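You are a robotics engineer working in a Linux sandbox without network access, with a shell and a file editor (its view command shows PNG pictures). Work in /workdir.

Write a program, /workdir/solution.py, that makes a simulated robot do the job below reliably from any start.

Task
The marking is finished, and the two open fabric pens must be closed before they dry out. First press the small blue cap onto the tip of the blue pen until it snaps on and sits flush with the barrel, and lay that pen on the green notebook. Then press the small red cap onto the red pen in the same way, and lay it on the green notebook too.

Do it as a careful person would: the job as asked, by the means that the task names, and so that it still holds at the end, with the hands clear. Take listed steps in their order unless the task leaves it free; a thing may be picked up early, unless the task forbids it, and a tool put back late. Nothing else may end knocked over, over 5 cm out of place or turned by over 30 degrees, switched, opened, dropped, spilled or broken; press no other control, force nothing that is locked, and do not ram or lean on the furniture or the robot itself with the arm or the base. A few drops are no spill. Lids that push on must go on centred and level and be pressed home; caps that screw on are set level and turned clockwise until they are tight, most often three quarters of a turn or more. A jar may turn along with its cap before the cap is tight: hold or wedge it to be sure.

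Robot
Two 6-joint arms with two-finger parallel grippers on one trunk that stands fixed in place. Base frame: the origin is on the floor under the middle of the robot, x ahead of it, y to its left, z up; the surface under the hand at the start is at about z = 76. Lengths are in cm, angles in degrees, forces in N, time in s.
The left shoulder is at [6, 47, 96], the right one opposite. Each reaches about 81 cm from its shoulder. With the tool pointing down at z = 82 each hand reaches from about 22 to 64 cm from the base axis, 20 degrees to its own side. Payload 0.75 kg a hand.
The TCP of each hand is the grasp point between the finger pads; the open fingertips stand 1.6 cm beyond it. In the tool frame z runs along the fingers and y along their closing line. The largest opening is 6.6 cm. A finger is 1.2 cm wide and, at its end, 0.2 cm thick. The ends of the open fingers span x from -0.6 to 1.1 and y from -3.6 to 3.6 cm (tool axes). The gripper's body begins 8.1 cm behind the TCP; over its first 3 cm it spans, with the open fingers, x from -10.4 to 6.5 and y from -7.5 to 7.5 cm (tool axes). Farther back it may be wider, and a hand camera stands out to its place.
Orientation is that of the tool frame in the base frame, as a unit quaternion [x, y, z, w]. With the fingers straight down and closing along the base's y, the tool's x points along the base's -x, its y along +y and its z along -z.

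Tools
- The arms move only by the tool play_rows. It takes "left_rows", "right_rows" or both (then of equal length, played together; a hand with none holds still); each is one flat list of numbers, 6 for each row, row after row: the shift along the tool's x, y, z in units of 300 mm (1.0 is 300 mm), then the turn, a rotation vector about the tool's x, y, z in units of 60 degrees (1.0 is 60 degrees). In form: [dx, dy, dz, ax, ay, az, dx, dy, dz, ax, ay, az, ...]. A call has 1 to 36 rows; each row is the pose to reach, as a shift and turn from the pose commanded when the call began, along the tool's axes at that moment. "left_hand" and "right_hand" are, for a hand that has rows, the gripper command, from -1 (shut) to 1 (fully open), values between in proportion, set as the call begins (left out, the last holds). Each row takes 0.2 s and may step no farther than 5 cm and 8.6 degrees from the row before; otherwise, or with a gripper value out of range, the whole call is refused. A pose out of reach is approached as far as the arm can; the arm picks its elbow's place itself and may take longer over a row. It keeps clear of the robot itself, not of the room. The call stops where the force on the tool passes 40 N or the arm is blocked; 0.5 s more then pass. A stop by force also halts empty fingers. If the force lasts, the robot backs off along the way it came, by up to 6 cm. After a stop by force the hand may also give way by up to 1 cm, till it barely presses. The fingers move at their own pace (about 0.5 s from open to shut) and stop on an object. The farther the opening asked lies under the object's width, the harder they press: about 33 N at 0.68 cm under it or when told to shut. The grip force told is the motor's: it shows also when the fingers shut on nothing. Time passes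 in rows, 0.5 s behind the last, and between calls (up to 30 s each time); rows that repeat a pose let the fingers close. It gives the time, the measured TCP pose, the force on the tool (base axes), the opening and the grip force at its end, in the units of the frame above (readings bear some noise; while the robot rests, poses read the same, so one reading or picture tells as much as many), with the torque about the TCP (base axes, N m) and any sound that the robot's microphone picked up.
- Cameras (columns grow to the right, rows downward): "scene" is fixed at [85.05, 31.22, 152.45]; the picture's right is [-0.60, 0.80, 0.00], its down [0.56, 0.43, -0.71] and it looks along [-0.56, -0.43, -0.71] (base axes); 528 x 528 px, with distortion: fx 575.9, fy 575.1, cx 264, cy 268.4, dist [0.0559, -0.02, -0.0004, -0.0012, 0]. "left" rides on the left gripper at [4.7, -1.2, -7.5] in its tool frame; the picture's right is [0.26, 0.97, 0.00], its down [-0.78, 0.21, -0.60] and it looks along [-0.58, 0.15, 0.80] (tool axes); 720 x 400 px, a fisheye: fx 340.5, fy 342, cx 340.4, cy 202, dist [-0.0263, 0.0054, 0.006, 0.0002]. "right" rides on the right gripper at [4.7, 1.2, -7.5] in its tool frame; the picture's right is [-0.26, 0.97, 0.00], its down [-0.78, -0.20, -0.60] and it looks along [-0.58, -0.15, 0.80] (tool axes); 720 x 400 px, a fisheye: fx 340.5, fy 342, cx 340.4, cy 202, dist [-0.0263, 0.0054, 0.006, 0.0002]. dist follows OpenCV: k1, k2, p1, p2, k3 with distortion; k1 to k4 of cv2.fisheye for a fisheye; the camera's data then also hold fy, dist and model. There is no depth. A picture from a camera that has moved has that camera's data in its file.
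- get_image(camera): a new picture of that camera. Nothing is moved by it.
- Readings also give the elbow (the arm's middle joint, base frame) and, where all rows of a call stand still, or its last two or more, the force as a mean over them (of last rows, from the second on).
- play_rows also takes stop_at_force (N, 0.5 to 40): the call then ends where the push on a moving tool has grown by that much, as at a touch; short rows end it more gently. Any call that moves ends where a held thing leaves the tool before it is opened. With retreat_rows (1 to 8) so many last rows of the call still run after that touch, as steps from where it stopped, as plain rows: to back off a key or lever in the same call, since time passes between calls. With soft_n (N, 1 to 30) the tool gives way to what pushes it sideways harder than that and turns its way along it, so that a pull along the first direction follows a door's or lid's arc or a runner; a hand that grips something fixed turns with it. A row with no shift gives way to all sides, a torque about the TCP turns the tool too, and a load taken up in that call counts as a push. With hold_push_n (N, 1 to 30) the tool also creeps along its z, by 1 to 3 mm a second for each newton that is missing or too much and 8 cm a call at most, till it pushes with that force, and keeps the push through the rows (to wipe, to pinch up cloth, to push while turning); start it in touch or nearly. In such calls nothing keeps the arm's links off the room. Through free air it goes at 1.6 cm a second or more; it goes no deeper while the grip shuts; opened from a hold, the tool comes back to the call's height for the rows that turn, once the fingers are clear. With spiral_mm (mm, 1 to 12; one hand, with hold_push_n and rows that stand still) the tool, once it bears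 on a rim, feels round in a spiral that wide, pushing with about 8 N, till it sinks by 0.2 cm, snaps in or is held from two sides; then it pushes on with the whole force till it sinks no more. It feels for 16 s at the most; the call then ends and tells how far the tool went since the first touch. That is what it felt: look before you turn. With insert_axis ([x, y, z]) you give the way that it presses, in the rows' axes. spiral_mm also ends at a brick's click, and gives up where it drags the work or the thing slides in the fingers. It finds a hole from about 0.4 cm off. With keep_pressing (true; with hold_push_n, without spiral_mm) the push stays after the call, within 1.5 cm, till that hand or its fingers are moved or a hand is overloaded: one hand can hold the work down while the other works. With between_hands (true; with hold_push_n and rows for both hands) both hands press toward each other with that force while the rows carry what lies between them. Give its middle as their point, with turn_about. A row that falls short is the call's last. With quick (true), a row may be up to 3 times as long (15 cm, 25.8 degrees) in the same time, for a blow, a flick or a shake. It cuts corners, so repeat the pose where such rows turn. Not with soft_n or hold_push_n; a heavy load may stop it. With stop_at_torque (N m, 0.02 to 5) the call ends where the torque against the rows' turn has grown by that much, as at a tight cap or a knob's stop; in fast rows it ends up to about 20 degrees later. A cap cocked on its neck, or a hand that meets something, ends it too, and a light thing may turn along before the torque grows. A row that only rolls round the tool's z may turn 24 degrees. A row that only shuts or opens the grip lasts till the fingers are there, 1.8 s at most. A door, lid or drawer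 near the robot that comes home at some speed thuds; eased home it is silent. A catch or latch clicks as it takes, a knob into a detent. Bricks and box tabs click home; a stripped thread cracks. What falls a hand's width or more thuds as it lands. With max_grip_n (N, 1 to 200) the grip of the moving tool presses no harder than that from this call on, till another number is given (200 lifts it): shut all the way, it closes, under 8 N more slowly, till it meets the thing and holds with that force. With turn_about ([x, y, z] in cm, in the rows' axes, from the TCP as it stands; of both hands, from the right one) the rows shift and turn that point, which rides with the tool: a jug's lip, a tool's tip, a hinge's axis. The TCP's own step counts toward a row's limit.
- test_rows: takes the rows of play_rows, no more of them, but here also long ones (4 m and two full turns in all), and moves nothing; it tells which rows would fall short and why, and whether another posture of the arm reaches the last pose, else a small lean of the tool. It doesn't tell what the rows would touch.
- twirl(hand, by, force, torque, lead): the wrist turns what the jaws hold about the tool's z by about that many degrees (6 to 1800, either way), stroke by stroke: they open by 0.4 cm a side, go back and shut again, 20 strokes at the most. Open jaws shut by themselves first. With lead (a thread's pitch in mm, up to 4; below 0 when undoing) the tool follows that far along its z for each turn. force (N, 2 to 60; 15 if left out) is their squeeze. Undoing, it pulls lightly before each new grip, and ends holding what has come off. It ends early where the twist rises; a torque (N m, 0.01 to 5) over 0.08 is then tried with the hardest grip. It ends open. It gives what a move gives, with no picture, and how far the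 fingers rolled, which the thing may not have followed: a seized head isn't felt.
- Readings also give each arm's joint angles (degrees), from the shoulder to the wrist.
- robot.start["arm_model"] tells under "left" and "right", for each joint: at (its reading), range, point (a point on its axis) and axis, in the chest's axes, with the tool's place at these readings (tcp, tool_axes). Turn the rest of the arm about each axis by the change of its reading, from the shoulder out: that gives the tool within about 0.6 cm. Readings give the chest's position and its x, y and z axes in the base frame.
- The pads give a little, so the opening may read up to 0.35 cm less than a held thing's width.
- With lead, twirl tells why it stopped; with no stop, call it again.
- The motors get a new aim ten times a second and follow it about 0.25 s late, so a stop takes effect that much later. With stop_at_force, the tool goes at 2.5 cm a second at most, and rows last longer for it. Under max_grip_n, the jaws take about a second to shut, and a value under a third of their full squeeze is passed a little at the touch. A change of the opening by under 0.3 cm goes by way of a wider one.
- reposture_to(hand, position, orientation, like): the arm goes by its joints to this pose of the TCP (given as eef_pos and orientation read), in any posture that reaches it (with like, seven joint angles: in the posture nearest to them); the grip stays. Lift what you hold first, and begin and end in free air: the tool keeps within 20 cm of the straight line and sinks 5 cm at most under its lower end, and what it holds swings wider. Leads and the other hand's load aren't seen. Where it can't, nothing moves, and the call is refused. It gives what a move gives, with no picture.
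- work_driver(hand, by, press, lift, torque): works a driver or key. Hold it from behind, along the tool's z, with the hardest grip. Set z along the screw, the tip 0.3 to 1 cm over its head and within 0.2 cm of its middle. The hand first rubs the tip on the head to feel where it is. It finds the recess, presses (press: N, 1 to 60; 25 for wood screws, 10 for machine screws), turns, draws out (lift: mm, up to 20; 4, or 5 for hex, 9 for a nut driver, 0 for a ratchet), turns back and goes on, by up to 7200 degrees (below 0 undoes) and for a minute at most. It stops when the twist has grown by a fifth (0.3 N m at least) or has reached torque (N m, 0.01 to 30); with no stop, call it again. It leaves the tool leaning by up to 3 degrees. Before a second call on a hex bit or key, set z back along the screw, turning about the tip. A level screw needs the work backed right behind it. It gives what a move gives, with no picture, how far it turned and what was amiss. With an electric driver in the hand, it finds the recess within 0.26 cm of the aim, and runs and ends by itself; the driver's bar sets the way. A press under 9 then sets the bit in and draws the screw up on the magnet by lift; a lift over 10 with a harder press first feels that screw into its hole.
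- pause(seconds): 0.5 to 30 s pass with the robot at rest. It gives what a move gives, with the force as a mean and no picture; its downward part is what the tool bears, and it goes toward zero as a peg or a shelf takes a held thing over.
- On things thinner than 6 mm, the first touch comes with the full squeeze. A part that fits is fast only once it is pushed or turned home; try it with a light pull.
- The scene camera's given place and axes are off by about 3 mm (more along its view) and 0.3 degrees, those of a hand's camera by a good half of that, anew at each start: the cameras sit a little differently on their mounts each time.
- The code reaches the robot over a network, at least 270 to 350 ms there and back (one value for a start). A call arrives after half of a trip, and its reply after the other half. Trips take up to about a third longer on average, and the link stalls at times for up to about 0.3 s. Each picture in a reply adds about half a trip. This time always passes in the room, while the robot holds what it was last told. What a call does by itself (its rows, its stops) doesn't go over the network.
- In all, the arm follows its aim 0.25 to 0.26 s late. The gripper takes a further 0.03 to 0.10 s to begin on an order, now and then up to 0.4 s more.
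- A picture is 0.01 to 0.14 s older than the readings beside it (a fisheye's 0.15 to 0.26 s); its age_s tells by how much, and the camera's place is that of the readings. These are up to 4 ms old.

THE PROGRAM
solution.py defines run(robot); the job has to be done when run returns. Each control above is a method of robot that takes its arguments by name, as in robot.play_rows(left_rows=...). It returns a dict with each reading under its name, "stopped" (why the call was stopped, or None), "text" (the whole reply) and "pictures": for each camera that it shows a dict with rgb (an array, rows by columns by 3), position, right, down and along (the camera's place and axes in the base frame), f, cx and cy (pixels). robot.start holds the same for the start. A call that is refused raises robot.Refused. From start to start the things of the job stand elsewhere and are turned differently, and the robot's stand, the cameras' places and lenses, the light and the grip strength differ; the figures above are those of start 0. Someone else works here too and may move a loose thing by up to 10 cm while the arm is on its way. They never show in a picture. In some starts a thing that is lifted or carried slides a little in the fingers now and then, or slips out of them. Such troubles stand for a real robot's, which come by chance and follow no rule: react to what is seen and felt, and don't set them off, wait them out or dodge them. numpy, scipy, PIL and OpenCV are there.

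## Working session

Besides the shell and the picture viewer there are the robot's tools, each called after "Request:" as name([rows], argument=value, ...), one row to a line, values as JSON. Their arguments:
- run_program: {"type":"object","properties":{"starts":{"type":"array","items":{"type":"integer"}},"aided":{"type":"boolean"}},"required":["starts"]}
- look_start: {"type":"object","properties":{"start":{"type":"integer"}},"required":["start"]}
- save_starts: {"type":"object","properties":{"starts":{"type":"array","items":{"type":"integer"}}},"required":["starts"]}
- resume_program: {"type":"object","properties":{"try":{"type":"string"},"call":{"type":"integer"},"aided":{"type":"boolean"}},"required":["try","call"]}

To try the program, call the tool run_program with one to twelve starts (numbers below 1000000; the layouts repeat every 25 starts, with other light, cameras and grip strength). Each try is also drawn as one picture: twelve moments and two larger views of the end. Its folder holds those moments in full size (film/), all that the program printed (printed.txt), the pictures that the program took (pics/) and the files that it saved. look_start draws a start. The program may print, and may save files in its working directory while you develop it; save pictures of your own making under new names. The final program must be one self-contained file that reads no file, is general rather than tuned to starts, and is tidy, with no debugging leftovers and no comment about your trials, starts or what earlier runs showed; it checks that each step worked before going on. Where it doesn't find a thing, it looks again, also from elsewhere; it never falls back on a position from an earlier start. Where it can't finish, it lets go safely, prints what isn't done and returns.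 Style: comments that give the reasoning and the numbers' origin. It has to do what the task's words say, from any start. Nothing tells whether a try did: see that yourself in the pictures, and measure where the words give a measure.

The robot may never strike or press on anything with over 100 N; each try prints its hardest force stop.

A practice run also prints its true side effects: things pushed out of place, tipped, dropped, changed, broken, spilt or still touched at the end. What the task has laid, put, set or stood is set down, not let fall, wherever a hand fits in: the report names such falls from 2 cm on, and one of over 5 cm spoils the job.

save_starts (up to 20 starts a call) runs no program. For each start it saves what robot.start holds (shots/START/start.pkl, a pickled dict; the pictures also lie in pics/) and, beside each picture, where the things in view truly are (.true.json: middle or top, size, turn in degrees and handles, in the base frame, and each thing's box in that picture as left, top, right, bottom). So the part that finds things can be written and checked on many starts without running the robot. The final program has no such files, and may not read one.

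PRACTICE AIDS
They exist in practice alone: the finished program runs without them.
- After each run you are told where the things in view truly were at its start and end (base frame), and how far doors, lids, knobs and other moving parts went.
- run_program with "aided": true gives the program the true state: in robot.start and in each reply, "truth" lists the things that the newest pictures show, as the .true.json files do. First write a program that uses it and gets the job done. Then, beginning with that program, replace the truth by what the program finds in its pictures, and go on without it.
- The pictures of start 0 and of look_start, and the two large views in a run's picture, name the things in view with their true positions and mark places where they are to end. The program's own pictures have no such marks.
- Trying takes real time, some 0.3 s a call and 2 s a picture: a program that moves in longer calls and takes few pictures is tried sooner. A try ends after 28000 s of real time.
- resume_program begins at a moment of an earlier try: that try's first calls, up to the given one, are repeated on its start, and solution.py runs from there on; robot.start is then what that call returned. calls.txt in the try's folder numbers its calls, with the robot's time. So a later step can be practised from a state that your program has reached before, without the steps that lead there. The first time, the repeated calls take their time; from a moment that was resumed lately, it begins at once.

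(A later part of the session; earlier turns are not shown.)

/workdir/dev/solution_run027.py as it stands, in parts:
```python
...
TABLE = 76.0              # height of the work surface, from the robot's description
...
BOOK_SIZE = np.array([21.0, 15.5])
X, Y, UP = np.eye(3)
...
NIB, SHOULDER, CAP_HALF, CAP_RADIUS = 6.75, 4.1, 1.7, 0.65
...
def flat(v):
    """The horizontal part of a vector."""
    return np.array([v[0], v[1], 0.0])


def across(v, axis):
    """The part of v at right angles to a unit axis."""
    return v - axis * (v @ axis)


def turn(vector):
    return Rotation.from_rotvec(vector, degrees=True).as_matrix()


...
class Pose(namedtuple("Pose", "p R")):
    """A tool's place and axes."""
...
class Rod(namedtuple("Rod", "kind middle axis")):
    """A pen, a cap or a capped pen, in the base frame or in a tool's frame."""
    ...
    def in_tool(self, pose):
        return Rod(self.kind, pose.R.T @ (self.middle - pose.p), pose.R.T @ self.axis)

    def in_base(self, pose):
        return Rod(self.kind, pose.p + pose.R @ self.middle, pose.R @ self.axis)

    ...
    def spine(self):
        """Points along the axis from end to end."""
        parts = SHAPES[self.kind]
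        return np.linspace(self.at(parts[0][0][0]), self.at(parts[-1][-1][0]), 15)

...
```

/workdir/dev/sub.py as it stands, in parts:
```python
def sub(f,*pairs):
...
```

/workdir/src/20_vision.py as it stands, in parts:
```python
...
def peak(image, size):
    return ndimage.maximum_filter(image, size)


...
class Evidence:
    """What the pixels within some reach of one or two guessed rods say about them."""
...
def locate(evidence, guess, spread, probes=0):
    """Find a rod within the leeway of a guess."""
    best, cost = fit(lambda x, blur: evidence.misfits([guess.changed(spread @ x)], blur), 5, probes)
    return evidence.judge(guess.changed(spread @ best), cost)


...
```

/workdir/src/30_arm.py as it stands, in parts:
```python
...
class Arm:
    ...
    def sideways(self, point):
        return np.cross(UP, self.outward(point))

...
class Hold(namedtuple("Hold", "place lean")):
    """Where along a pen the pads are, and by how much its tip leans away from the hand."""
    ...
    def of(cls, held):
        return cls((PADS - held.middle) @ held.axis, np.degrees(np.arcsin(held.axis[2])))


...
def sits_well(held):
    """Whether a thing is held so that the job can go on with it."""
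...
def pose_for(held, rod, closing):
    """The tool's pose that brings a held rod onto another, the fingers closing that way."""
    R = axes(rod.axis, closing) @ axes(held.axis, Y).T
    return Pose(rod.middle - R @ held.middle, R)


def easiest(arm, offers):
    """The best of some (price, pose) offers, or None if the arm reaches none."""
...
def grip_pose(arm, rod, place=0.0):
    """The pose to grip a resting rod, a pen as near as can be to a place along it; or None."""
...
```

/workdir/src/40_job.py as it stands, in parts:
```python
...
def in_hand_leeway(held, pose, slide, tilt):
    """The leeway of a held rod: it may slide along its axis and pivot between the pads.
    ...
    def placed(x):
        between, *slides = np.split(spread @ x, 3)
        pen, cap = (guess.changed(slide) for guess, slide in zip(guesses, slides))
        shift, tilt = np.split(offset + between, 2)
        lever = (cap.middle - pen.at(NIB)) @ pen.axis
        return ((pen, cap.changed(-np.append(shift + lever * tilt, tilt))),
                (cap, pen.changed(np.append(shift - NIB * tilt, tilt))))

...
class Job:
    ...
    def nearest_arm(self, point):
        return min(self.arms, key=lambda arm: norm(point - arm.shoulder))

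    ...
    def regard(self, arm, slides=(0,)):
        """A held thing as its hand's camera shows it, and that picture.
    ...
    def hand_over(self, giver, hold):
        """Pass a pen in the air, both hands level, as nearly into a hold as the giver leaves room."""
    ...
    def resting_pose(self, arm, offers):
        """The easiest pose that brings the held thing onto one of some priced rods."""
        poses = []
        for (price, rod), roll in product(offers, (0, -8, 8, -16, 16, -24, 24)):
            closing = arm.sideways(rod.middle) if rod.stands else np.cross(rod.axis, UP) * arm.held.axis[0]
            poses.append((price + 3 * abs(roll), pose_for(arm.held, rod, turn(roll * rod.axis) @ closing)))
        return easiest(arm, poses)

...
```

```bash
cd /workdir && cat src/40_job.py
```

```text
# ----------------------------------------------------------------- the job

# Capping is on the pressing arm's side, where it reaches from above and the other hand
# level, high enough to clear the standing caps. The hands meet there about 110 degrees
# apart, so their cameras look along planes at right angles. Handing over is midway.
CAPPING = np.array([34.0, 18.0, 89.5])
HANDOVER = np.array([37.0, 0.0, 96.0])

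LIFT = 8 * UP    # clears the standing caps, even with 2 lost to the joints' friction
SPACING = 3.6    # between the grips of two hands on one pen
SITE_SIZE = 65   # how far from the rest a thing of the job is looked for
TRIES = 10

# From in line with it, a lying cap looks like a standing one. So caps are viewed from
# these offsets in turn, which all keep it in the gap between the open fingers.
ASIDES = (1.0, 3.5, -2.0)


def in_hand_leeway(held, pose, slide, tilt):
    """The leeway of a held rod: it may slide along its axis and pivot between the pads.

    The other ways it is fixed, and only the camera's mount errs (0.15, under a degree).
    """
    axis, closing = pose.R @ held.axis, pose.R[:, 1]
    normal, lever = np.cross(closing, axis), (held.middle - PADS) @ held.axis
    shifts = [np.append(way, np.zeros(3)) for way in (slide * axis, 0.15 * normal, 0.15 * closing)]
    tilts = [np.radians(np.append(lever * way, way)) for way in (tilt * normal, 0.7 * closing)]
    return np.column_stack(shifts + tilts)


def held_match(view, colour, held, pose, slides):
    """A held rod as the hand's camera shows it, and whether it has clearly slid."""
    def attempt(slid_by, slide, tilt, probes):
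        guess = held._replace(middle=held.at(slid_by))
        match = locate(evidence, guess.in_base(pose), in_hand_leeway(guess, pose, slide, tilt), probes)
        return match._replace(cost=match.cost + abs(slid_by))

    evidence = Evidence(view, colour, [held.in_base(pose)], 1.0)
    still = attempt(0, 0.25, 2.5, 0)
    slid = min((attempt(by, 1.0, 12, 80) for by in slides), key=lambda match: match.cost)
    # Shadows and glints alone make the freer fit better by up to 1 on a cap, 3 on a pen.
    clearly = slid.cost < still.cost - (2 if held.kind == "cap" else 4)
    return (slid if clearly else still), clearly


def paired_match(views, colour, holds, offset, doubt):
    """Fit pen and cap together to the pictures of the two hands that hold them.

    The offset between the arms' readings (a shift at the nib and a tilt, known to some cm
    of doubt) moves the pen in the cap's picture, and the cap the other way in the pen's.
    Returns the better offset, the cap, and the matches of the far cap and the far pen.
    """
    guesses = [held.in_base(pose) for held, pose in holds]
    spread = block_diag(leeway(guesses[0], doubt, 4 + doubt, UP, max(0.6, doubt / 2)),
                        *(in_hand_leeway(*hold, 0.3, 5) for hold in holds))

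    def placed(x):
        between, *slides = np.split(spread @ x, 3)
        pen, cap = (guess.changed(slide) for guess, slide in zip(guesses, slides))
        shift, tilt = np.split(offset + between, 2)
        lever = (cap.middle - pen.at(NIB)) @ pen.axis
        return ((pen, cap.changed(-np.append(shift + lever * tilt, tilt))),
                (cap, pen.changed(np.append(shift - NIB * tilt, tilt))))

    def misfits(x, blur):
        return np.concatenate([e.misfits(rods, blur) for e, rods in zip(evidence, placed(x))])

    evidence = [Evidence(view, colour, rods, 0.3 + 2 * doubt) for view, rods in zip(views, placed(np.zeros(15)))]
    best, _ = fit(misfits, 15, int(150 * doubt))
    matches = [e.judge(far, hidden_by=own) for e, (own, far) in zip(evidence, placed(best))]
    return offset + (spread @ best)[:6], placed(best)[1][0], *matches


class Job:
    def __init__(self, robot):
        self.robot = robot
        readings = dict(robot.start)
        self.arms = left, right = [Arm(robot, readings, side) for side in ("left", "right")]
        left.other, right.other = right, left
        self.colour = None
        self.places = {}      # (colour, kind): where that thing was last seen at rest
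        self.vacated = []     # where things were picked up: free spots to put one back
        self.mirages = []     # where the scene camera showed a thing that was not there
        self.asides = cycle(ASIDES)
        self.book = None
        scene = View(robot.start["pictures"]["scene"])
        # Nothing else here is blue, so the blue things tell where the work lies.
        self.site = HANDOVER
        for key in product(("blue", "red"), ("pen", "cap")):
            for rod in resting_rods(scene, *key, self.site, SITE_SIZE)[:1]:
                self.places[key] = rod
                if key[0] == "blue":
                    self.site = rod.middle

    def view(self, camera):
        return View(self.robot.get_image(camera=camera)["pictures"][camera])

    def holder(self, kind):
        return next((arm for arm in self.arms if arm.held and arm.held.kind == kind), None)

    def nearest_arm(self, point):
        return min(self.arms, key=lambda arm: norm(point - arm.shoulder))

    def make_way(self, arm, point):
        """Keep a hand 25 from where the other will work: each stands out up to 10.4."""
        here, home = arm.pose.p, (HOME + [-6, 8, -8]) * arm.mirror
        wrist = arm.pose.backed(arm.hand).p
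        if min(norm(flat(part - point)) for part in (here, wrist)) < 25:
            stops = [p for p in np.linspace(here, home, 12) if norm(flat(p - point)) > 26
                     and arm.strain(arm.hanging(p)) < 10]
            arm.travel(arm.hanging((stops + [home])[0]))

    # Finding things

    def overlook(self, arm, spot):
        """A hand camera's picture of the table round a spot and beyond it."""
        R = arm.hanging(spot).R
        # The fingers hide least at 14 degrees from the tool's axis, 4.7 ahead of the camera.
        offers = [(lean, Pose(flat(spot) + (TABLE + 16) * UP
                              + R[:, 0] * (22 * np.tan(np.radians(lean + 14)) - 4.7), R @ turn(-lean * Y)))
                  for lean in range(0, 45, 5)]
        pose = easiest(arm, offers)
        if pose:
            self.make_way(arm.other, pose.p)
            arm.travel(pose, None if arm.held else OPEN)
        return self.view(arm.side)

    def searching_views(self):
        """Ever more pictures of the table, each with whether it is from afar."""
        yield self.view("scene"), True
        for arm in sorted(self.arms, key=lambda arm: -arm.pose.p[2]):
            arm.travel(arm.home)
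        yield self.view("scene"), True
        first = self.nearest_arm(self.site)
        for arm in sorted((first, first.other), key=lambda arm: bool(arm.held)):
            self.put_back(arm)   # shut fingers hide most of the picture
            for heading, reach in product((50, 75, 20, -10), (34, 47, 62)):
                way = turn(-heading * UP) @ X * arm.mirror
                yield self.overlook(arm, arm.shoulder + reach * way), False

    def whereabouts(self, kind):
        """Roughly where a thing rests."""
        key = self.colour, kind
        views = self.searching_views()
        while key not in self.places:
            view, from_afar = next(views, (None, None))
            if view is None:
                raise LookupError(f"the {self.colour} {kind} is nowhere in sight")
            held = [arm.held.in_base(arm.pose) for arm in self.arms if arm.held]
            for rod in resting_rods(view, *key, self.site, SITE_SIZE):
                ray = unit(rod.middle - view.eye)[None]
                in_hand = any(clearance(view.eye, ray, other)[0] < 1.5 for other in held)
                disproved = any(norm(rod.middle - p) < 2 for p in self.mirages)
                if not in_hand and not (from_afar and disproved) and \
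                        any(grip_pose(arm, rod) for arm in self.arms):
                    self.places.setdefault(key, rod)
        return self.places[key]

    def find_book(self):
        """Gather green until it spans the notebook; glare may hide it from the scene camera."""
        points = green_points(self.view("scene"))
        if len(points):
            self.book = Book.around(points)
            if self.book.whole:
                return
        views = self.searching_views()
        while not self.book:
            view, _ = next(views, (None, None))
            if view is None:
                raise LookupError("the green notebook is nowhere in sight")
            if len(green_points(view)):
                self.book = Book.around(green_points(view))
        arm, points = self.nearest_arm(self.book.middle), points[:0]
        for ahead in (-7, 6, -11, 12, 0):
            spot = self.book.middle + ahead * arm.outward(self.book.middle)
            points = np.vstack([points, green_points(self.overlook(arm, spot))])
            if len(points):
                self.book = Book.around(points)
                if self.book.whole:
                    return
        self.book = None
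        raise Setback("the notebook could not be made out")

    def inspect(self, arm, rod):
        """A resting thing as seen from close by, and that picture; follows it if it was moved."""
        key = self.colour, rod.kind
        for _ in range(4):
            pose = viewing_pose(arm, rod, next(self.asides) if rod.kind == "cap" else 0)
            if not pose:
                break
            self.make_way(arm.other, pose.p)
            arm.travel(pose, OPEN)
            view = self.view(arm.side)
            seen = resting_rods(view, *key, rod.middle, 14)
            if not seen:
                self.mirages.append(self.places.pop(key, rod).middle)
                break
            if rod.kind != "pen" and not seen[0].stands and seen[0].axis @ rod.axis < 0:
                seen[0] = seen[0].reversed()   # from above, both its ends look alike
            moved = norm(seen[0].spine() - rod.spine(), axis=1).max()
            turned = seen[0].axis @ rod.axis < 0.8
            rod = self.places[key] = seen[0]
            if moved < 5 and not turned:
                return rod, view
        raise Setback(f"the {self.colour} {rod.kind} is not where it was seen")

    def regard(self, arm, slides=(0,)):
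        """A held thing as its hand's camera shows it, and that picture.

        One camera tells depth poorly, so the hold is noted anew only where it clearly slid.
        """
        arm.check_grip()
        view = self.view(arm.side)
        match, slid = held_match(view, self.colour, arm.held, arm.pose, slides)
        if slid:
            arm.held = match.rod.in_tool(arm.pose)
        return match.rod, view

    def sight(self, arm, rod, sideways, depth):
        """A thing that a hand is to take, some cm from a guess; whether all of it shows; the eye."""
        evidence = Evidence(self.view(arm.side), self.colour, [rod], 0.5 + 2.5 * sideways)
        spread = leeway(rod, sideways, 4 + sideways, arm.pose.R[:, 2], depth, 6 * depth)
        match = locate(evidence, rod, spread, probes=int(140 * sideways))
        if match.agrees < 0.6 or match.filled < 0.15:
            raise Setback(f"the {self.colour} {rod.kind} is not before the {arm.side} hand")
        # Either may be low alone: the one by reflections, the other by fingers and shade.
        return match.rod, 3 * match.agrees + match.filled > 3.45, evidence.eye

    def close_in(self, arm, pen, grasp):
        """Bring a hand to 3 before its grasp on the pen in the other; return the pen as it saw it."""
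        def look(distance, aside, opening, *doubts):
            goal = grasp(pen)
            arm.travel(goal.shifted(goal.R @ [(distance - 3) / 2, aside, -distance]), opening)
            arm.other.check_grip()
            return self.sight(arm, pen, *doubts)

        for _ in range(5):
            # The readings of two level hands differ by up to 5, so the hand comes near
            # only once it has the whole pen before its fingers.
            guess, (pen, clear, _) = pen, look(7, 0, OPEN, 2.5, 1.0)
            if not clear or norm(pen.middle - guess.middle) > 2.5:
                continue
            # Shade or lettering eats the barrel's edges, so that it looks up to 2 farther
            # than it is. Two looks from side to side tell its depth to 0.2.
            pens, clears, eyes = zip(*(look(7, aside, OPEN, 0.6, 0.8) for aside in (-2, 2)))
            if all(clears):
                pen = triangulated(pens, eyes)
                guess, (pen, clear, _) = pen, look(3, 0, AJAR, 0.5, 0.04)
                if clear and norm(pen.middle - guess.middle) < 1:
                    return pen
        raise Setback(f"the {arm.side} hand gets no clear sight of the pen")

    # Taking and putting

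    def pick(self, arm, rod, place=0.0):
        def hover(height, tolerance):
            goal = grip_pose(arm, rod, place)
            if not goal:
                raise Setback(f"the {arm.side} hand cannot reach the {rod.kind}")
            arm.settle(goal.shifted(height * UP), UP, tolerance, 4.0 if rod.stands else AJAR)

        self.put_back(arm)
        rod, _ = self.inspect(arm, rod)
        hover(2.5, 0.6)
        # A hand's error in angle shifts things sideways in its picture, but hardly in depth.
        rod, clear, _ = self.sight(arm, rod, 0.6, 0.3)
        if not clear:
            raise Setback(f"the {self.colour} {rod.kind} does not lie as it did")
        if rod.stands:
            hover(0.0, 0.2)
        else:
            hover(2.0, 0.2)
            arm.lower()
            if abs(arm.pose.R[2, 1]) > 0.1:   # leaning across, it stands on one finger
                arm.release(1.8)
                arm.lower()
        arm.grip(rod)
        self.vacated.append(self.places.pop((self.colour, rod.kind)))
        arm.shift(LIFT)
        if rod.kind != "cap":   # one that was moved at the last moment may be held anywhere
            self.regard(arm, [by for by in range(-9, 12, 3) if abs(Hold.of(arm.held).place - by) < NIB])

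    def hand_over(self, giver, hold):
        """Pass a pen in the air, both hands level, as nearly into a hold as the giver leaves room."""
        taker, kind = giver.other, giver.held.kind
        taken = Hold.of(giver.held).place
        places = [min(hold.place, taken - SPACING), max(hold.place, taken + SPACING)]
        place = min(places, key=lambda p: abs(p - hold.place) if 0.7 - NIB < p < SHOULDER - 0.7 else np.inf)
        axis = turn(hold.lean * Y) @ -X
        wanted = Rod(kind, PADS - [0, 0, 0.3] - place * axis, axis)
        outward = np.array([arm.outward(HANDOVER)[:2] for arm in (giver, taker)])
        slant = np.linalg.solve(outward, [giver.held.axis[2], axis[2]])
        slant /= max(1, norm(slant) / 0.8)
        rod = Rod(kind, HANDOVER, np.append(slant, np.sqrt(1 - slant @ slant)))

        def onto(arm, held, rod):
            return pose_for(held, rod, np.cross(rod.axis, arm.outward(HANDOVER)))

        self.put_back(taker)
        self.make_way(taker, HANDOVER)
        giver.travel(onto(giver, giver.held, rod))
< truncated 20 characters >f.regard(giver)
        try:
            rod = self.close_in(taker, rod, lambda rod: onto(taker, wanted, rod))
            goal = onto(taker, wanted, rod)
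            taker.settle(goal, back=-goal.R[:, 2], tolerance=0.3)
            taker.grip(rod)
        except Setback:
            taker.shift(-6 * taker.aim.R[:, 2])
            raise
        giver.release()
        giver.shift(-7 * giver.aim.R[:, 2])
        giver.travel(giver.home)

    def resting_pose(self, arm, offers):
        """The easiest pose that brings the held thing onto one of some priced rods."""
        poses = []
        for (price, rod), roll in product(offers, (0, -8, 8, -16, 16, -24, 24)):
            closing = arm.sideways(rod.middle) if rod.stands else np.cross(rod.axis, UP) * arm.held.axis[0]
            poses.append((price + 3 * abs(roll), pose_for(arm.held, rod, turn(roll * rod.axis) @ closing)))
        return easiest(arm, poses)

    def bring_over(self, arm, goal):
        """Carry a thing to just above its resting pose, still clear of any pen that lies there."""
        self.make_way(arm.other, goal.p)
        arm.travel(goal.shifted(LIFT))
        arm.settle(goal.shifted(2.5 * UP), tolerance=0.5)

    def set_down(self, arm, floor=LOWEST):
        arm.lower(floor)
        self.places[self.colour, arm.held.kind] = arm.held.in_base(arm.pose)
        arm.release(1.7)   # the pen comes to rest between the fingers and cannot roll off
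        arm.shift(6 * UP, AJAR)

    def put_back(self, arm):
        """Set what a hand holds down where such a thing was, by the other hand if need be."""
        if not arm.held:
            return
        kind, offers = arm.held.kind, []
        ways, height = [turn(yaw * UP) @ X for yaw in range(0, 360, 15)], TABLE + 0.6
        if kind == "cap" and arm.held.stands:
            ways, height = [-np.sign(arm.held.axis[2]) * UP], TABLE + CAP_HALF
        for spot in self.vacated:
            free = all(norm(rod.spine() - spot.middle, axis=1).min() > 4 for rod in self.places.values())
            if free and (spot.kind == "cap") == (kind == "cap"):
                offers += [(20 * norm(way - spot.axis), Rod(kind, flat(spot.middle) + height * UP, way))
                           for way in ways]
        goal = self.resting_pose(arm, offers)
        if goal:
            self.bring_over(arm, goal)
            self.set_down(arm)
        elif kind != "cap" and not arm.other.held and self.nearest_arm(self.vacated[0].middle) is arm.other:
            self.hand_over(arm, Hold(-2, 35))
            self.put_back(arm.other)
        else:
            raise Setback(f"the {arm.side} hand finds no place for the {kind}")

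    def fetch_pen(self, arm, kind):
        """Get a pen to sit well in a hand: if need be from the other hand, or there and back."""
        hold, _, most = HOLDS[kind]
        meanwhile = Hold(hold.place - np.copysign(SPACING, hold.place), 0)
        if not self.holder(kind):
            rod = self.whereabouts(kind)
            own = grip_pose(arm, rod, hold.place)
            if own and sits_well(rod.in_tool(own)) or not grip_pose(arm.other, rod, meanwhile.place):
                self.pick(arm, rod, hold.place)
            else:
                self.pick(arm.other, rod, meanwhile.place)
        for _ in range(5):
            giver = self.holder(kind)
            self.regard(giver)
            if giver is arm and sits_well(arm.held):
                return
            if giver is arm:
                self.hand_over(giver, meanwhile)
            elif kind == "pen" and Hold.of(giver.held).place + SPACING > most.place:
                self.hand_over(giver, Hold(1.3 - NIB, 0))   # by the tail, so the giver can move down
            else:
                self.hand_over(giver, hold)
        raise Setback("the pen keeps sliding in the fingers")

    # Capping

    def line_up(self, holder, presser):
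        """Bring the cap's mouth just over the nib.

        Each camera tells well what is off sideways in its picture, and the two together
        tell all. `pen` is the pen where the pressing hand has to meet it.
        Returns the pen's axis and the gap that is left.
        """
        pen, held = holder.held.in_base(holder.pose), presser.held
        offset, outward = np.zeros(6), presser.outward(pen.middle)
        # A look is (gap, offset outward, doubt). Each camera sees the other hand's part only
        # through a strip 3 wide, so the cap stays clear and tries the outward offsets in turn.
        # A level hand sees only 2.7 below the cap, so it starts from beside the pen.
        wary, close = (3.0 if held.stands else 1.5, -0.3, 1.4), (1.2, 0.0, 0.4)
        look, untried = wary, [-2.5, 2.5, 5]
        if not held.stands:
            look, untried = (-2.0, -8.0, 2.4), [0] + untried
        for _ in range(12):
            gap, beyond, doubt = look
            wanted = Rod("cap", pen.at(NIB + gap + CAP_HALF) + beyond * outward, pen.axis)
            presser.settle(pose_for(held, wanted, presser.sideways(pen.middle)), UP, 0.3 * doubt)
            holder.check_grip()
            views = [self.view(arm.side) for arm in (holder, presser)]
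            holds = [(arm.held, arm.pose) for arm in (holder, presser)]
            fitted, cap, far_cap, far_pen = paired_match(views, self.colour, holds, offset, doubt)
            pen_shows = far_pen.agrees > 0.7 and far_pen.filled > 0.35
            if pen_shows and far_cap.agrees > 0.8 and far_cap.filled > 0.2:
                offset, pen, held, look = fitted, far_pen.rod, cap.in_tool(presser.pose), close
                way = cap.at(-CAP_HALF) - pen.at(NIB)
                # The cone guides the cap from 0.35 off, and the soft arms yield a few degrees.
                if norm(across(way, pen.axis)) < 0.17 and norm(cap.axis - pen.axis) < np.radians(4.5):
                    return pen.axis, way @ pen.axis
            elif untried:
                seen = (fitted if pen_shows else offset)[:3]
                untried.sort(key=lambda by: abs(by - seen @ outward))
                shift = across(seen, outward) + untried.pop(0) * outward - offset[:3]
                change = np.append(shift, np.zeros(3))
                offset, pen, look = offset + change, pen.changed(change), wary
            else:
                break
        raise Setback("the cap would not line up with the pen")

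    def press(self, holder, presser, axis, gap):
        """Push the cap down the pen's axis until it snaps; tell whether the nib went in.

        The two arms act as a spring of 2.5 N for each cm by which the command leads.
        Friction takes up to 1 of that lead and the snap about 2; from 8 on the pen slides.
        A cap that sits a few degrees askew binds, so it is rocked while it is pushed.
        """
        apart = (presser.pose.p - holder.pose.p) @ axis
        tilts = [turn(3 * turn(way * axis) @ holder.pose.R[:, 1]) for way in range(0, 390, 30)]
        heard, pushed, advance = "", 0.0, 0.0
        while "snap" not in heard and pushed - advance < 6.5 and advance < gap + NIB - SHOULDER + 2:
            poses = [presser.aim.shifted(-0.5 * axis)]
            if pushed - advance > 1.5:
                if advance < gap + 1:
                    return False
                neck = presser.held.in_base(poses[0]).at(0.7 - CAP_HALF)
                poses += [poses[0].turned(tilt, neck) for tilt in tilts] + poses
            heard = presser.play(poses)
            holder.check_grip()
            pushed += 0.5
            advance = apart - (presser.pose.p - holder.pose.p) @ axis
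        heard += presser.shift(-0.5 * axis)   # seats it against the barrel
        heard += presser.shift((pushed + 0.5 - advance) * axis)   # unloads the arms
        if "snap" not in heard:
            raise Setback("the cap did not snap on")
        return True

    def wears_cap(self, arm):
        """Whether the held pen's outline fits better with a cap than without."""
        arm.check_grip()
        pens = [arm.held._replace(kind=kind).in_base(arm.pose) for kind in ("capped", "pen")]
        evidence = Evidence(self.view(arm.side), self.colour, pens[:1], 1.0)
        capped, bare = (locate(evidence, pen, in_hand_leeway(arm.held, arm.pose, 0.3, 5)) for pen in pens)
        return capped.cost < bare.cost + 5   # a finger hides some of a cap; a bare tip wins by 10

    def close_pen(self):
        if self.holder("capped") or (self.colour, "capped") in self.places:
            return
        if not self.book:
            self.find_book()
        presser = self.holder("cap") or self.nearest_arm(self.book.middle)
        if not self.holder("cap") and not grip_pose(presser, self.whereabouts("cap")):
            presser = presser.other
        holder = presser.other
        self.fetch_pen(holder, "pen")
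        if not (presser.held and sits_well(presser.held)):
            self.put_back(presser)
            self.pick(presser, self.whereabouts("cap"))
        if not sits_well(presser.held):
            raise Setback("the cap has to be gripped anew")

        # A level hand needs more room from its shoulder, so it meets the other midway.
        pen = Rod("pen", CAPPING * (presser.mirror if presser.held.stands else [1, 0, 1]), UP)
        cap = Rod("cap", pen.at(NIB + 5 + CAP_HALF), UP)
        self.make_way(holder, pen.middle)
        for arm, rod in ((presser, cap), (holder, pen)):
            arm.check_grip()
            arm.travel(pose_for(arm.held, rod, arm.sideways(pen.middle)))
            self.regard(arm)   # the cap first, while the pen is not yet behind it
        try:
            if not sits_well(holder.held):
                raise Setback("the pen has slid in the fingers")
            if not self.press(holder, presser, *self.line_up(holder, presser)):
                if not presser.held.stands:   # it was found lying, when its ends look alike
                    presser.held = presser.held.reversed()
                raise Setback("the nib has not gone into the cap")
            holder.held = holder.held._replace(kind="capped")
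            presser.release()
        finally:
            presser.rise(cap.middle[2] + 1)
            presser.travel(presser.home)
        if not self.wears_cap(holder):
            holder.held = holder.held._replace(kind="pen")
            raise Setback("the cap has not stayed on the pen")

    # Laying

    def laying_pose(self, arm):
        """Where to lay the pen: well inside the notebook's edges, and clear of the other pen."""
        laid = [rod.spine() for (colour, kind), rod in self.places.items() if kind == "capped"]
        offers = []
        for yaw, x, y in product(range(0, 360, 15), range(-4, 5, 2), range(-5, 6)):
            axis = self.book.R @ turn(yaw * UP) @ X
            middle = flat(self.book.middle + self.book.R @ [x, y, 0]) + (BOOK_TOP + 0.6) * UP
            rod = Rod("capped", middle - CAPPED_MIDDLE * axis, axis)
            margin = self.book.margins(rod.spine()).min()
            room = min([norm(rod.spine()[:, None] - other, axis=2).min() for other in laid] + [4])
            if margin > 0 and room > 2.5:
                offers.append((15 * max(0, 3.5 - margin) + 15 * (4 - room) + 4 * abs(abs(y) - 2), rod))
        pose = self.resting_pose(arm, offers)
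        if not pose:
            raise Setback("no free place on the notebook is within reach")
        return pose

    def lay(self, arm):
        goal = self.laying_pose(arm)
        self.make_way(arm.other, goal.p)
        arm.travel(goal.shifted(LIFT))
        close_up, scene = self.regard(arm)[1], self.view("scene")
        # Green outside the notebook's edges, beyond each camera's error, means it has moved.
        if self.book.overhang(close_up) > 3.0 or self.book.overhang(scene) > 2.2:
            self.make_way(arm, goal.p)
            self.find_book()
        if not sits_well(arm.held):
            raise Setback("the pen has slid in the fingers")
        self.bring_over(arm, self.laying_pose(arm))
        if self.book.overhang(self.view("scene")) > self.book.overhang(scene) + 2.2:
            raise Setback("the notebook has been moved")
        # A push of 2 N on the notebook squeezes out any cloth that lies under its edge. So the
        # fingertips stop short of it by the 0.4 that their height may be misread.
        self.set_down(arm, BOOK_TOP + 0.4)

    def lies_on_book(self, arm):
        """Look whether the pen, with its cap on, rests on the green."""
        rod = self.whereabouts("capped")
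        if not viewing_pose(arm, rod):
            return False
        rod, view = self.inspect(arm, rod)
        return Evidence(view, self.colour, [rod], 1).on_cover(rod) \
            and self.book.margins(rod.spine()).min() > -1.5

    def deliver(self):
        if not self.book:
            self.find_book()
        arm = self.nearest_arm(self.book.middle)
        if self.holder("capped") or not self.lies_on_book(arm):
            self.fetch_pen(arm, "capped")
            self.lay(arm)
            if not self.lies_on_book(arm):
                self.book = None
                raise Setback(f"the {self.colour} pen does not lie on the notebook")

    # Seeing it through

    def persist(self, colour, step):
        """Do a step, going on after each setback from how things then stand."""
        self.colour, troubles = colour, []
        for left in reversed(range(TRIES)):
            try:
                for arm in self.arms:
                    arm.check_grip()
                if len(set(troubles)) < len(troubles):   # the same one twice: take fresh grips
                    troubles = []
                    self.empty_hands()
                return step()
            except Setback as setback:
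                if not left:
                    raise
                troubles.append(str(setback))
                print(f"Trying again: {setback}.")

    def empty_hands(self):
        """Set down whatever is held; a cap first, as a pen may have to change hands for it."""
        for kind in ("cap", "pen", "capped"):
            with suppress(Setback):
                if self.holder(kind):
                    self.put_back(self.holder(kind))

    def withdraw(self):
        self.empty_hands()
        for arm in self.arms:
            with suppress(Setback):
                arm.travel(arm.home)


def run(robot):
    job = Job(robot)
    steps = [("blue", job.close_pen, "cap the blue pen"),
             ("blue", job.deliver, "lay the blue pen on the notebook"),
             ("red", job.close_pen, "cap the red pen"),
             ("red", job.deliver, "lay the red pen on the notebook"),
             ("blue", job.deliver, "see that the blue pen still lies there")]
    try:
        while steps:
            job.persist(*steps[0][:2])
            steps.pop(0)
        print("Both pens are capped and lie on the notebook.")
    except (Setback, LookupError) as trouble:
        print(f"Giving up: {trouble}. Not done: {'; '.join(step[2] for step in steps)}.")
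    job.withdraw()
```

```bash
cd /workdir && awk 'length>100 {print FILENAME":"FNR": "$0}' src/*.py; cat dev/sub.py; cat dev/build.sh
```

```text
src/20_vision.py:76:             # A pen's glow on the fingers has a fifth of its colour beside it, a twelfth farther off.
src/20_vision.py:84:                     pale, near = bright & (excess > np.maximum(6, peak(excess, 3) / 2)), peak(mask, 15)
src/20_vision.py:149:         weights = [np.where(self.coloured, 1.0, 0.15 + 0.35 * bright), np.where(self.coloured, 0.4, 0.25)]
src/20_vision.py:295:         return np.abs(self.size - BOOK_SIZE - 0.8).max() < 2 and self.area > 0.8 * np.prod(self.size)
src/30_arm.py:262:     return [(abs(lean) + 3 * abs(roll) + 2 * abs(skew), R @ turn(skew * UP) @ turn(roll * X) @ turn(-lean * Y))
src/40_job.py:36:         match = locate(evidence, guess.in_base(pose), in_hand_leeway(guess, pose, slide, tilt), probes)
src/40_job.py:69:     evidence = [Evidence(view, colour, rods, 0.3 + 2 * doubt) for view, rods in zip(views, placed(np.zeros(15)))]
src/40_job.py:121:                               + R[:, 0] * (22 * np.tan(np.radians(lean + 14)) - 4.7), R @ turn(-lean * Y)))
src/40_job.py:221:         """A thing that a hand is to take, some cm from a guess; whether all of it shows; the eye."""
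src/40_job.py:231:         """Bring a hand to 3 before its grasp on the pen in the other; return the pen as it saw it."""
src/40_job.py:282:             self.regard(arm, [by for by in range(-9, 12, 3) if abs(Hold.of(arm.held).place - by) < NIB])
src/40_job.py:285:         """Pass a pen in the air, both hands level, as nearly into a hold as the giver leaves room."""
src/40_job.py:289:         place = min(places, key=lambda p: abs(p - hold.place) if 0.7 - NIB < p < SHOULDER - 0.7 else np.inf)
src/40_job.py:320:             closing = arm.sideways(rod.middle) if rod.stands else np.cross(rod.axis, UP) * arm.held.axis[0]
src/40_job.py:321:             poses.append((price + 3 * abs(roll), pose_for(arm.held, rod, turn(roll * rod.axis) @ closing)))
src/40_job.py:345:             free = all(norm(rod.spine() - spot.middle, axis=1).min() > 4 for rod in self.places.values())
src/40_job.py:347:                 offers += [(20 * norm(way - spot.axis), Rod(kind, flat(spot.middle) + height * UP, way))
src/40_job.py:353:         elif kind != "cap" and not arm.other.held and self.nearest_arm(self.vacated[0].middle) is arm.other:
src/40_job.py:366:             if own and sits_well(rod.in_tool(own)) or not grip_pose(arm.other, rod, meanwhile.place):
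src/40_job.py:378:                 self.hand_over(giver, Hold(1.3 - NIB, 0))   # by the tail, so the giver can move down
src/40_job.py:414:                 if norm(across(way, pen.axis)) < 0.17 and norm(cap.axis - pen.axis) < np.radians(4.5):
src/40_job.py:458:         capped, bare = (locate(evidence, pen, in_hand_leeway(arm.held, arm.pose, 0.3, 5)) for pen in pens)
src/40_job.py:514:                 offers.append((15 * max(0, 3.5 - margin) + 15 * (4 - room) + 4 * abs(abs(y) - 2), rod))
def sub(f,*pairs):
    f={'h':'src/10_head.py','v':'src/20_vision.py','a':'src/30_arm.py','j':'src/40_job.py'}.get(f,f); s=open(f).read()
    for a,b in zip(pairs[::2],pairs[1::2]):
        if isinstance(a,tuple):
            assert s.count(a[0])==1,(f,a,s.count(a[0])); i=s.index(a[0]); j=s.index(a[1],i+1); s=s[:i]+b+s[j:]
        else:
            assert s.count(a)==1,(f,a,s.count(a)); s=s.replace(a,b)
    open(f,'w').write(s)
#!/bin/sh
# build.sh [dev [extra line]]: join the sources into solution.py (dev: with tracing; e.g. "DROP={('blue','cap'):(yaw,tip,down)}")
cd /workdir && cat src/*.py > solution.py && [ "$1" = dev ] && echo "$2" >> solution.py && cat dev/trace.py >> solution.py
python3 -m py_compile solution.py && rm -rf __pycache__ && wc -l solution.py
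```

```bash
cd /workdir && cp -r src /tmp/src_before_wrap && python3 - <<'EOF'
exec(open('dev/sub.py').read())
sub('v',
"            # A pen's glow on the fingers has a fifth of its colour beside it, a twelfth farther off.\n",
"            # A pen's glow on the fingers has a fifth of its colour close by, a twelfth farther off.\n",
"""                    pale, near = bright & (excess > np.maximum(6, peak(excess, 3) / 2)), peak(mask, 15)
""",
"""                    pale = bright & (excess > np.maximum(6, peak(excess, 3) / 2))
                    near = peak(mask, 15)
""",
"""        weights = [np.where(self.coloured, 1.0, 0.15 + 0.35 * bright), np.where(self.coloured, 0.4, 0.25)]
""",
"""        weights = [np.where(self.coloured, 1.0, 0.15 + 0.35 * bright),
                   np.where(self.coloured, 0.4, 0.25)]
""",
"""        return np.abs(self.size - BOOK_SIZE - 0.8).max() < 2 and self.area > 0.8 * np.prod(self.size)
""",
"""        right_size = np.abs(self.size - BOOK_SIZE - 0.8).max() < 2
        return right_size and self.area > 0.8 * np.prod(self.size)
""")
sub('a',
"""    return [(abs(lean) + 3 * abs(roll) + 2 * abs(skew), R @ turn(skew * UP) @ turn(roll * X) @ turn(-lean * Y))
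""",
"""    return [(abs(lean) + 3 * abs(roll) + 2 * abs(skew),
             R @ turn(skew * UP) @ turn(roll * X) @ turn(-lean * Y))
""")
sub('j',
"""        match = locate(evidence, guess.in_base(pose), in_hand_leeway(guess, pose, slide, tilt), probes)
""",
"""        spread = in_hand_leeway(guess, pose, slide, tilt)
        match = locate(evidence, guess.in_base(pose), spread, probes)
""",
"""    evidence = [Evidence(view, colour, rods, 0.3 + 2 * doubt) for view, rods in zip(views, placed(np.zeros(15)))]
""",
"""    evidence = [Evidence(view, colour, rods, 0.3 + 2 * doubt)
                for view, rods in zip(views, placed(np.zeros(15)))]
""",
("""        offers = [(lean, Pose(flat(spot) + (TABLE + 16) * UP""", "        pose = easiest(arm, offers)"),
"""        offers = []
        for lean in range(0, 45, 5):
            behind = 22 * np.tan(np.radians(lean + 14)) - 4.7
            place = flat(spot) + (TABLE + 16) * UP + behind * R[:, 0]
            offers.append((lean, Pose(place, R @ turn(-lean * Y))))
""",
'''"""A thing that a hand is to take, some cm from a guess; whether all of it shows; the eye."""''',
'''"""A thing before a hand, some cm from a guess; whether all of it shows; and the eye."""''',
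'''"""Bring a hand to 3 before its grasp on the pen in the other; return the pen as it saw it."""''',
'''"""Bring a hand to 3 before its grasp on the pen in the other; return the pen as seen."""''',
"""            self.regard(arm, [by for by in range(-9, 12, 3) if abs(Hold.of(arm.held).place - by) < NIB])
""",
"""            meant = Hold.of(arm.held).place
            self.regard(arm, [by for by in range(-9, 12, 3) if abs(meant - by) < NIB])
""",
'''"""Pass a pen in the air, both hands level, as nearly into a hold as the giver leaves room."""''',
'''"""Pass a pen between level hands, as nearly into a hold as the giver leaves room."""''',
"""        place = min(places, key=lambda p: abs(p - hold.place) if 0.7 - NIB < p < SHOULDER - 0.7 else np.inf)
""",
"""        on_barrel = [place for place in places if 0.7 - NIB < place < SHOULDER - 0.7]
        place = min(on_barrel or places[:1], key=lambda place: abs(place - hold.place))
""",
"""            closing = arm.sideways(rod.middle) if rod.stands else np.cross(rod.axis, UP) * arm.held.axis[0]
            poses.append((price + 3 * abs(roll), pose_for(arm.held, rod, turn(roll * rod.axis) @ closing)))
""",
"""            closing = np.cross(rod.axis, UP) * arm.held.axis[0]
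            if rod.stands:
                closing = arm.sideways(rod.middle)
            pose = pose_for(arm.held, rod, turn(roll * rod.axis) @ closing)
            poses.append((price + 3 * abs(roll), pose))
""",
("""            free = all(norm(rod.spine() - spot.middle""", "        goal = self.resting_pose(arm, offers)"),
"""            free = all(norm(rod.spine() - spot.middle, axis=1).min() > 4
                       for rod in self.places.values())
            if free and (spot.kind == "cap") == (kind == "cap"):
                middle = flat(spot.middle) + height * UP
                offers += [(20 * norm(way - spot.axis), Rod(kind, middle, way)) for way in ways]
""",
"""        goal = self.resting_pose(arm, offers)
        if goal:
""",
"""        goal = self.resting_pose(arm, offers)
        other_is_nearer = self.nearest_arm(self.vacated[0].middle) is arm.other
        if goal:
""",
"""not arm.other.held and self.nearest_arm(self.vacated[0].middle) is arm.other:""",
"""other_is_nearer and not arm.other.held:""",
"""            if own and sits_well(rod.in_tool(own)) or not grip_pose(arm.other, rod, meanwhile.place):
""",
"""            others = grip_pose(arm.other, rod, meanwhile.place)
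            if own and sits_well(rod.in_tool(own)) or not others:
""",
"""                self.hand_over(giver, Hold(1.3 - NIB, 0))   # by the tail, so the giver can move down
""",
"""                self.hand_over(giver, Hold(1.3 - NIB, 0))   # by the tail: the giver has to go lower
""",
"""                if norm(across(way, pen.axis)) < 0.17 and norm(cap.axis - pen.axis) < np.radians(4.5):
""",
"""                askew = np.degrees(norm(cap.axis - pen.axis))
                if norm(across(way, pen.axis)) < 0.17 and askew < 4.5:
""",
"""        capped, bare = (locate(evidence, pen, in_hand_leeway(arm.held, arm.pose, 0.3, 5)) for pen in pens)
""",
"""        spread = in_hand_leeway(arm.held, arm.pose, 0.3, 5)
        capped, bare = (locate(evidence, pen, spread) for pen in pens)
""",
"""                offers.append((15 * max(0, 3.5 - margin) + 15 * (4 - room) + 4 * abs(abs(y) - 2), rod))
""",
"""                price = 15 * max(0, 3.5 - margin) + 15 * (4 - room) + 4 * abs(abs(y) - 2)
                offers.append((price, rod))
""")
EOF
awk 'length>100 {print FILENAME":"FNR": "$0}' src/*.py; dev/build.sh dev; (time python3 dev/mock.py 0 3:3) 2>&1 | tail -15 & (time python3 dev/mock.py 5 1:1) 2>&1 | tail -15; wait
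```

```text
1450 solution.py
===== 5
Both pens are capped and lie on the notebook.
OK t 324 calls 147 pics 63 [3.2, 3.6]
===== 1:1
EVENT slide 92 left ('red', 'pen') [36.77  0.21 95.81] [0.31 0.2  0.93]
Both pens are capped and lie on the notebook.
OK t 240 calls 113 pics 50 [3.5, 2.8]

real	1m35.359s
user	1m32.046s
sys	0m1.184s
OK t 254 calls 117 pics 51 [3.5, 3.5]
===== 3:3
EVENT drop 16 right ('blue', 'cap') [ 34.75 -13.83  76.55] [-0.91  0.41  0.  ]
Trying again: the right hand has lost what it held.
EVENT slide 32 left ('blue', 'pen') [33.85  0.26 89.32] [ 0.   -0.01  1.  ]
Trying again: the nib has not gone into the cap.
Trying again: the pen has slid in the fingers.
EVENT drop 147 left ('blue', 'pen') [28.93 -0.91 76.55] [-0.1 -1.   0. ]
Trying again: the left hand has lost what it held.
Both pens are capped and lie on the notebook.
OK t 504 calls 234 pics 82 [2.9, 3.3]

real	1m51.340s
user	1m50.374s
sys	0m1.587s
```

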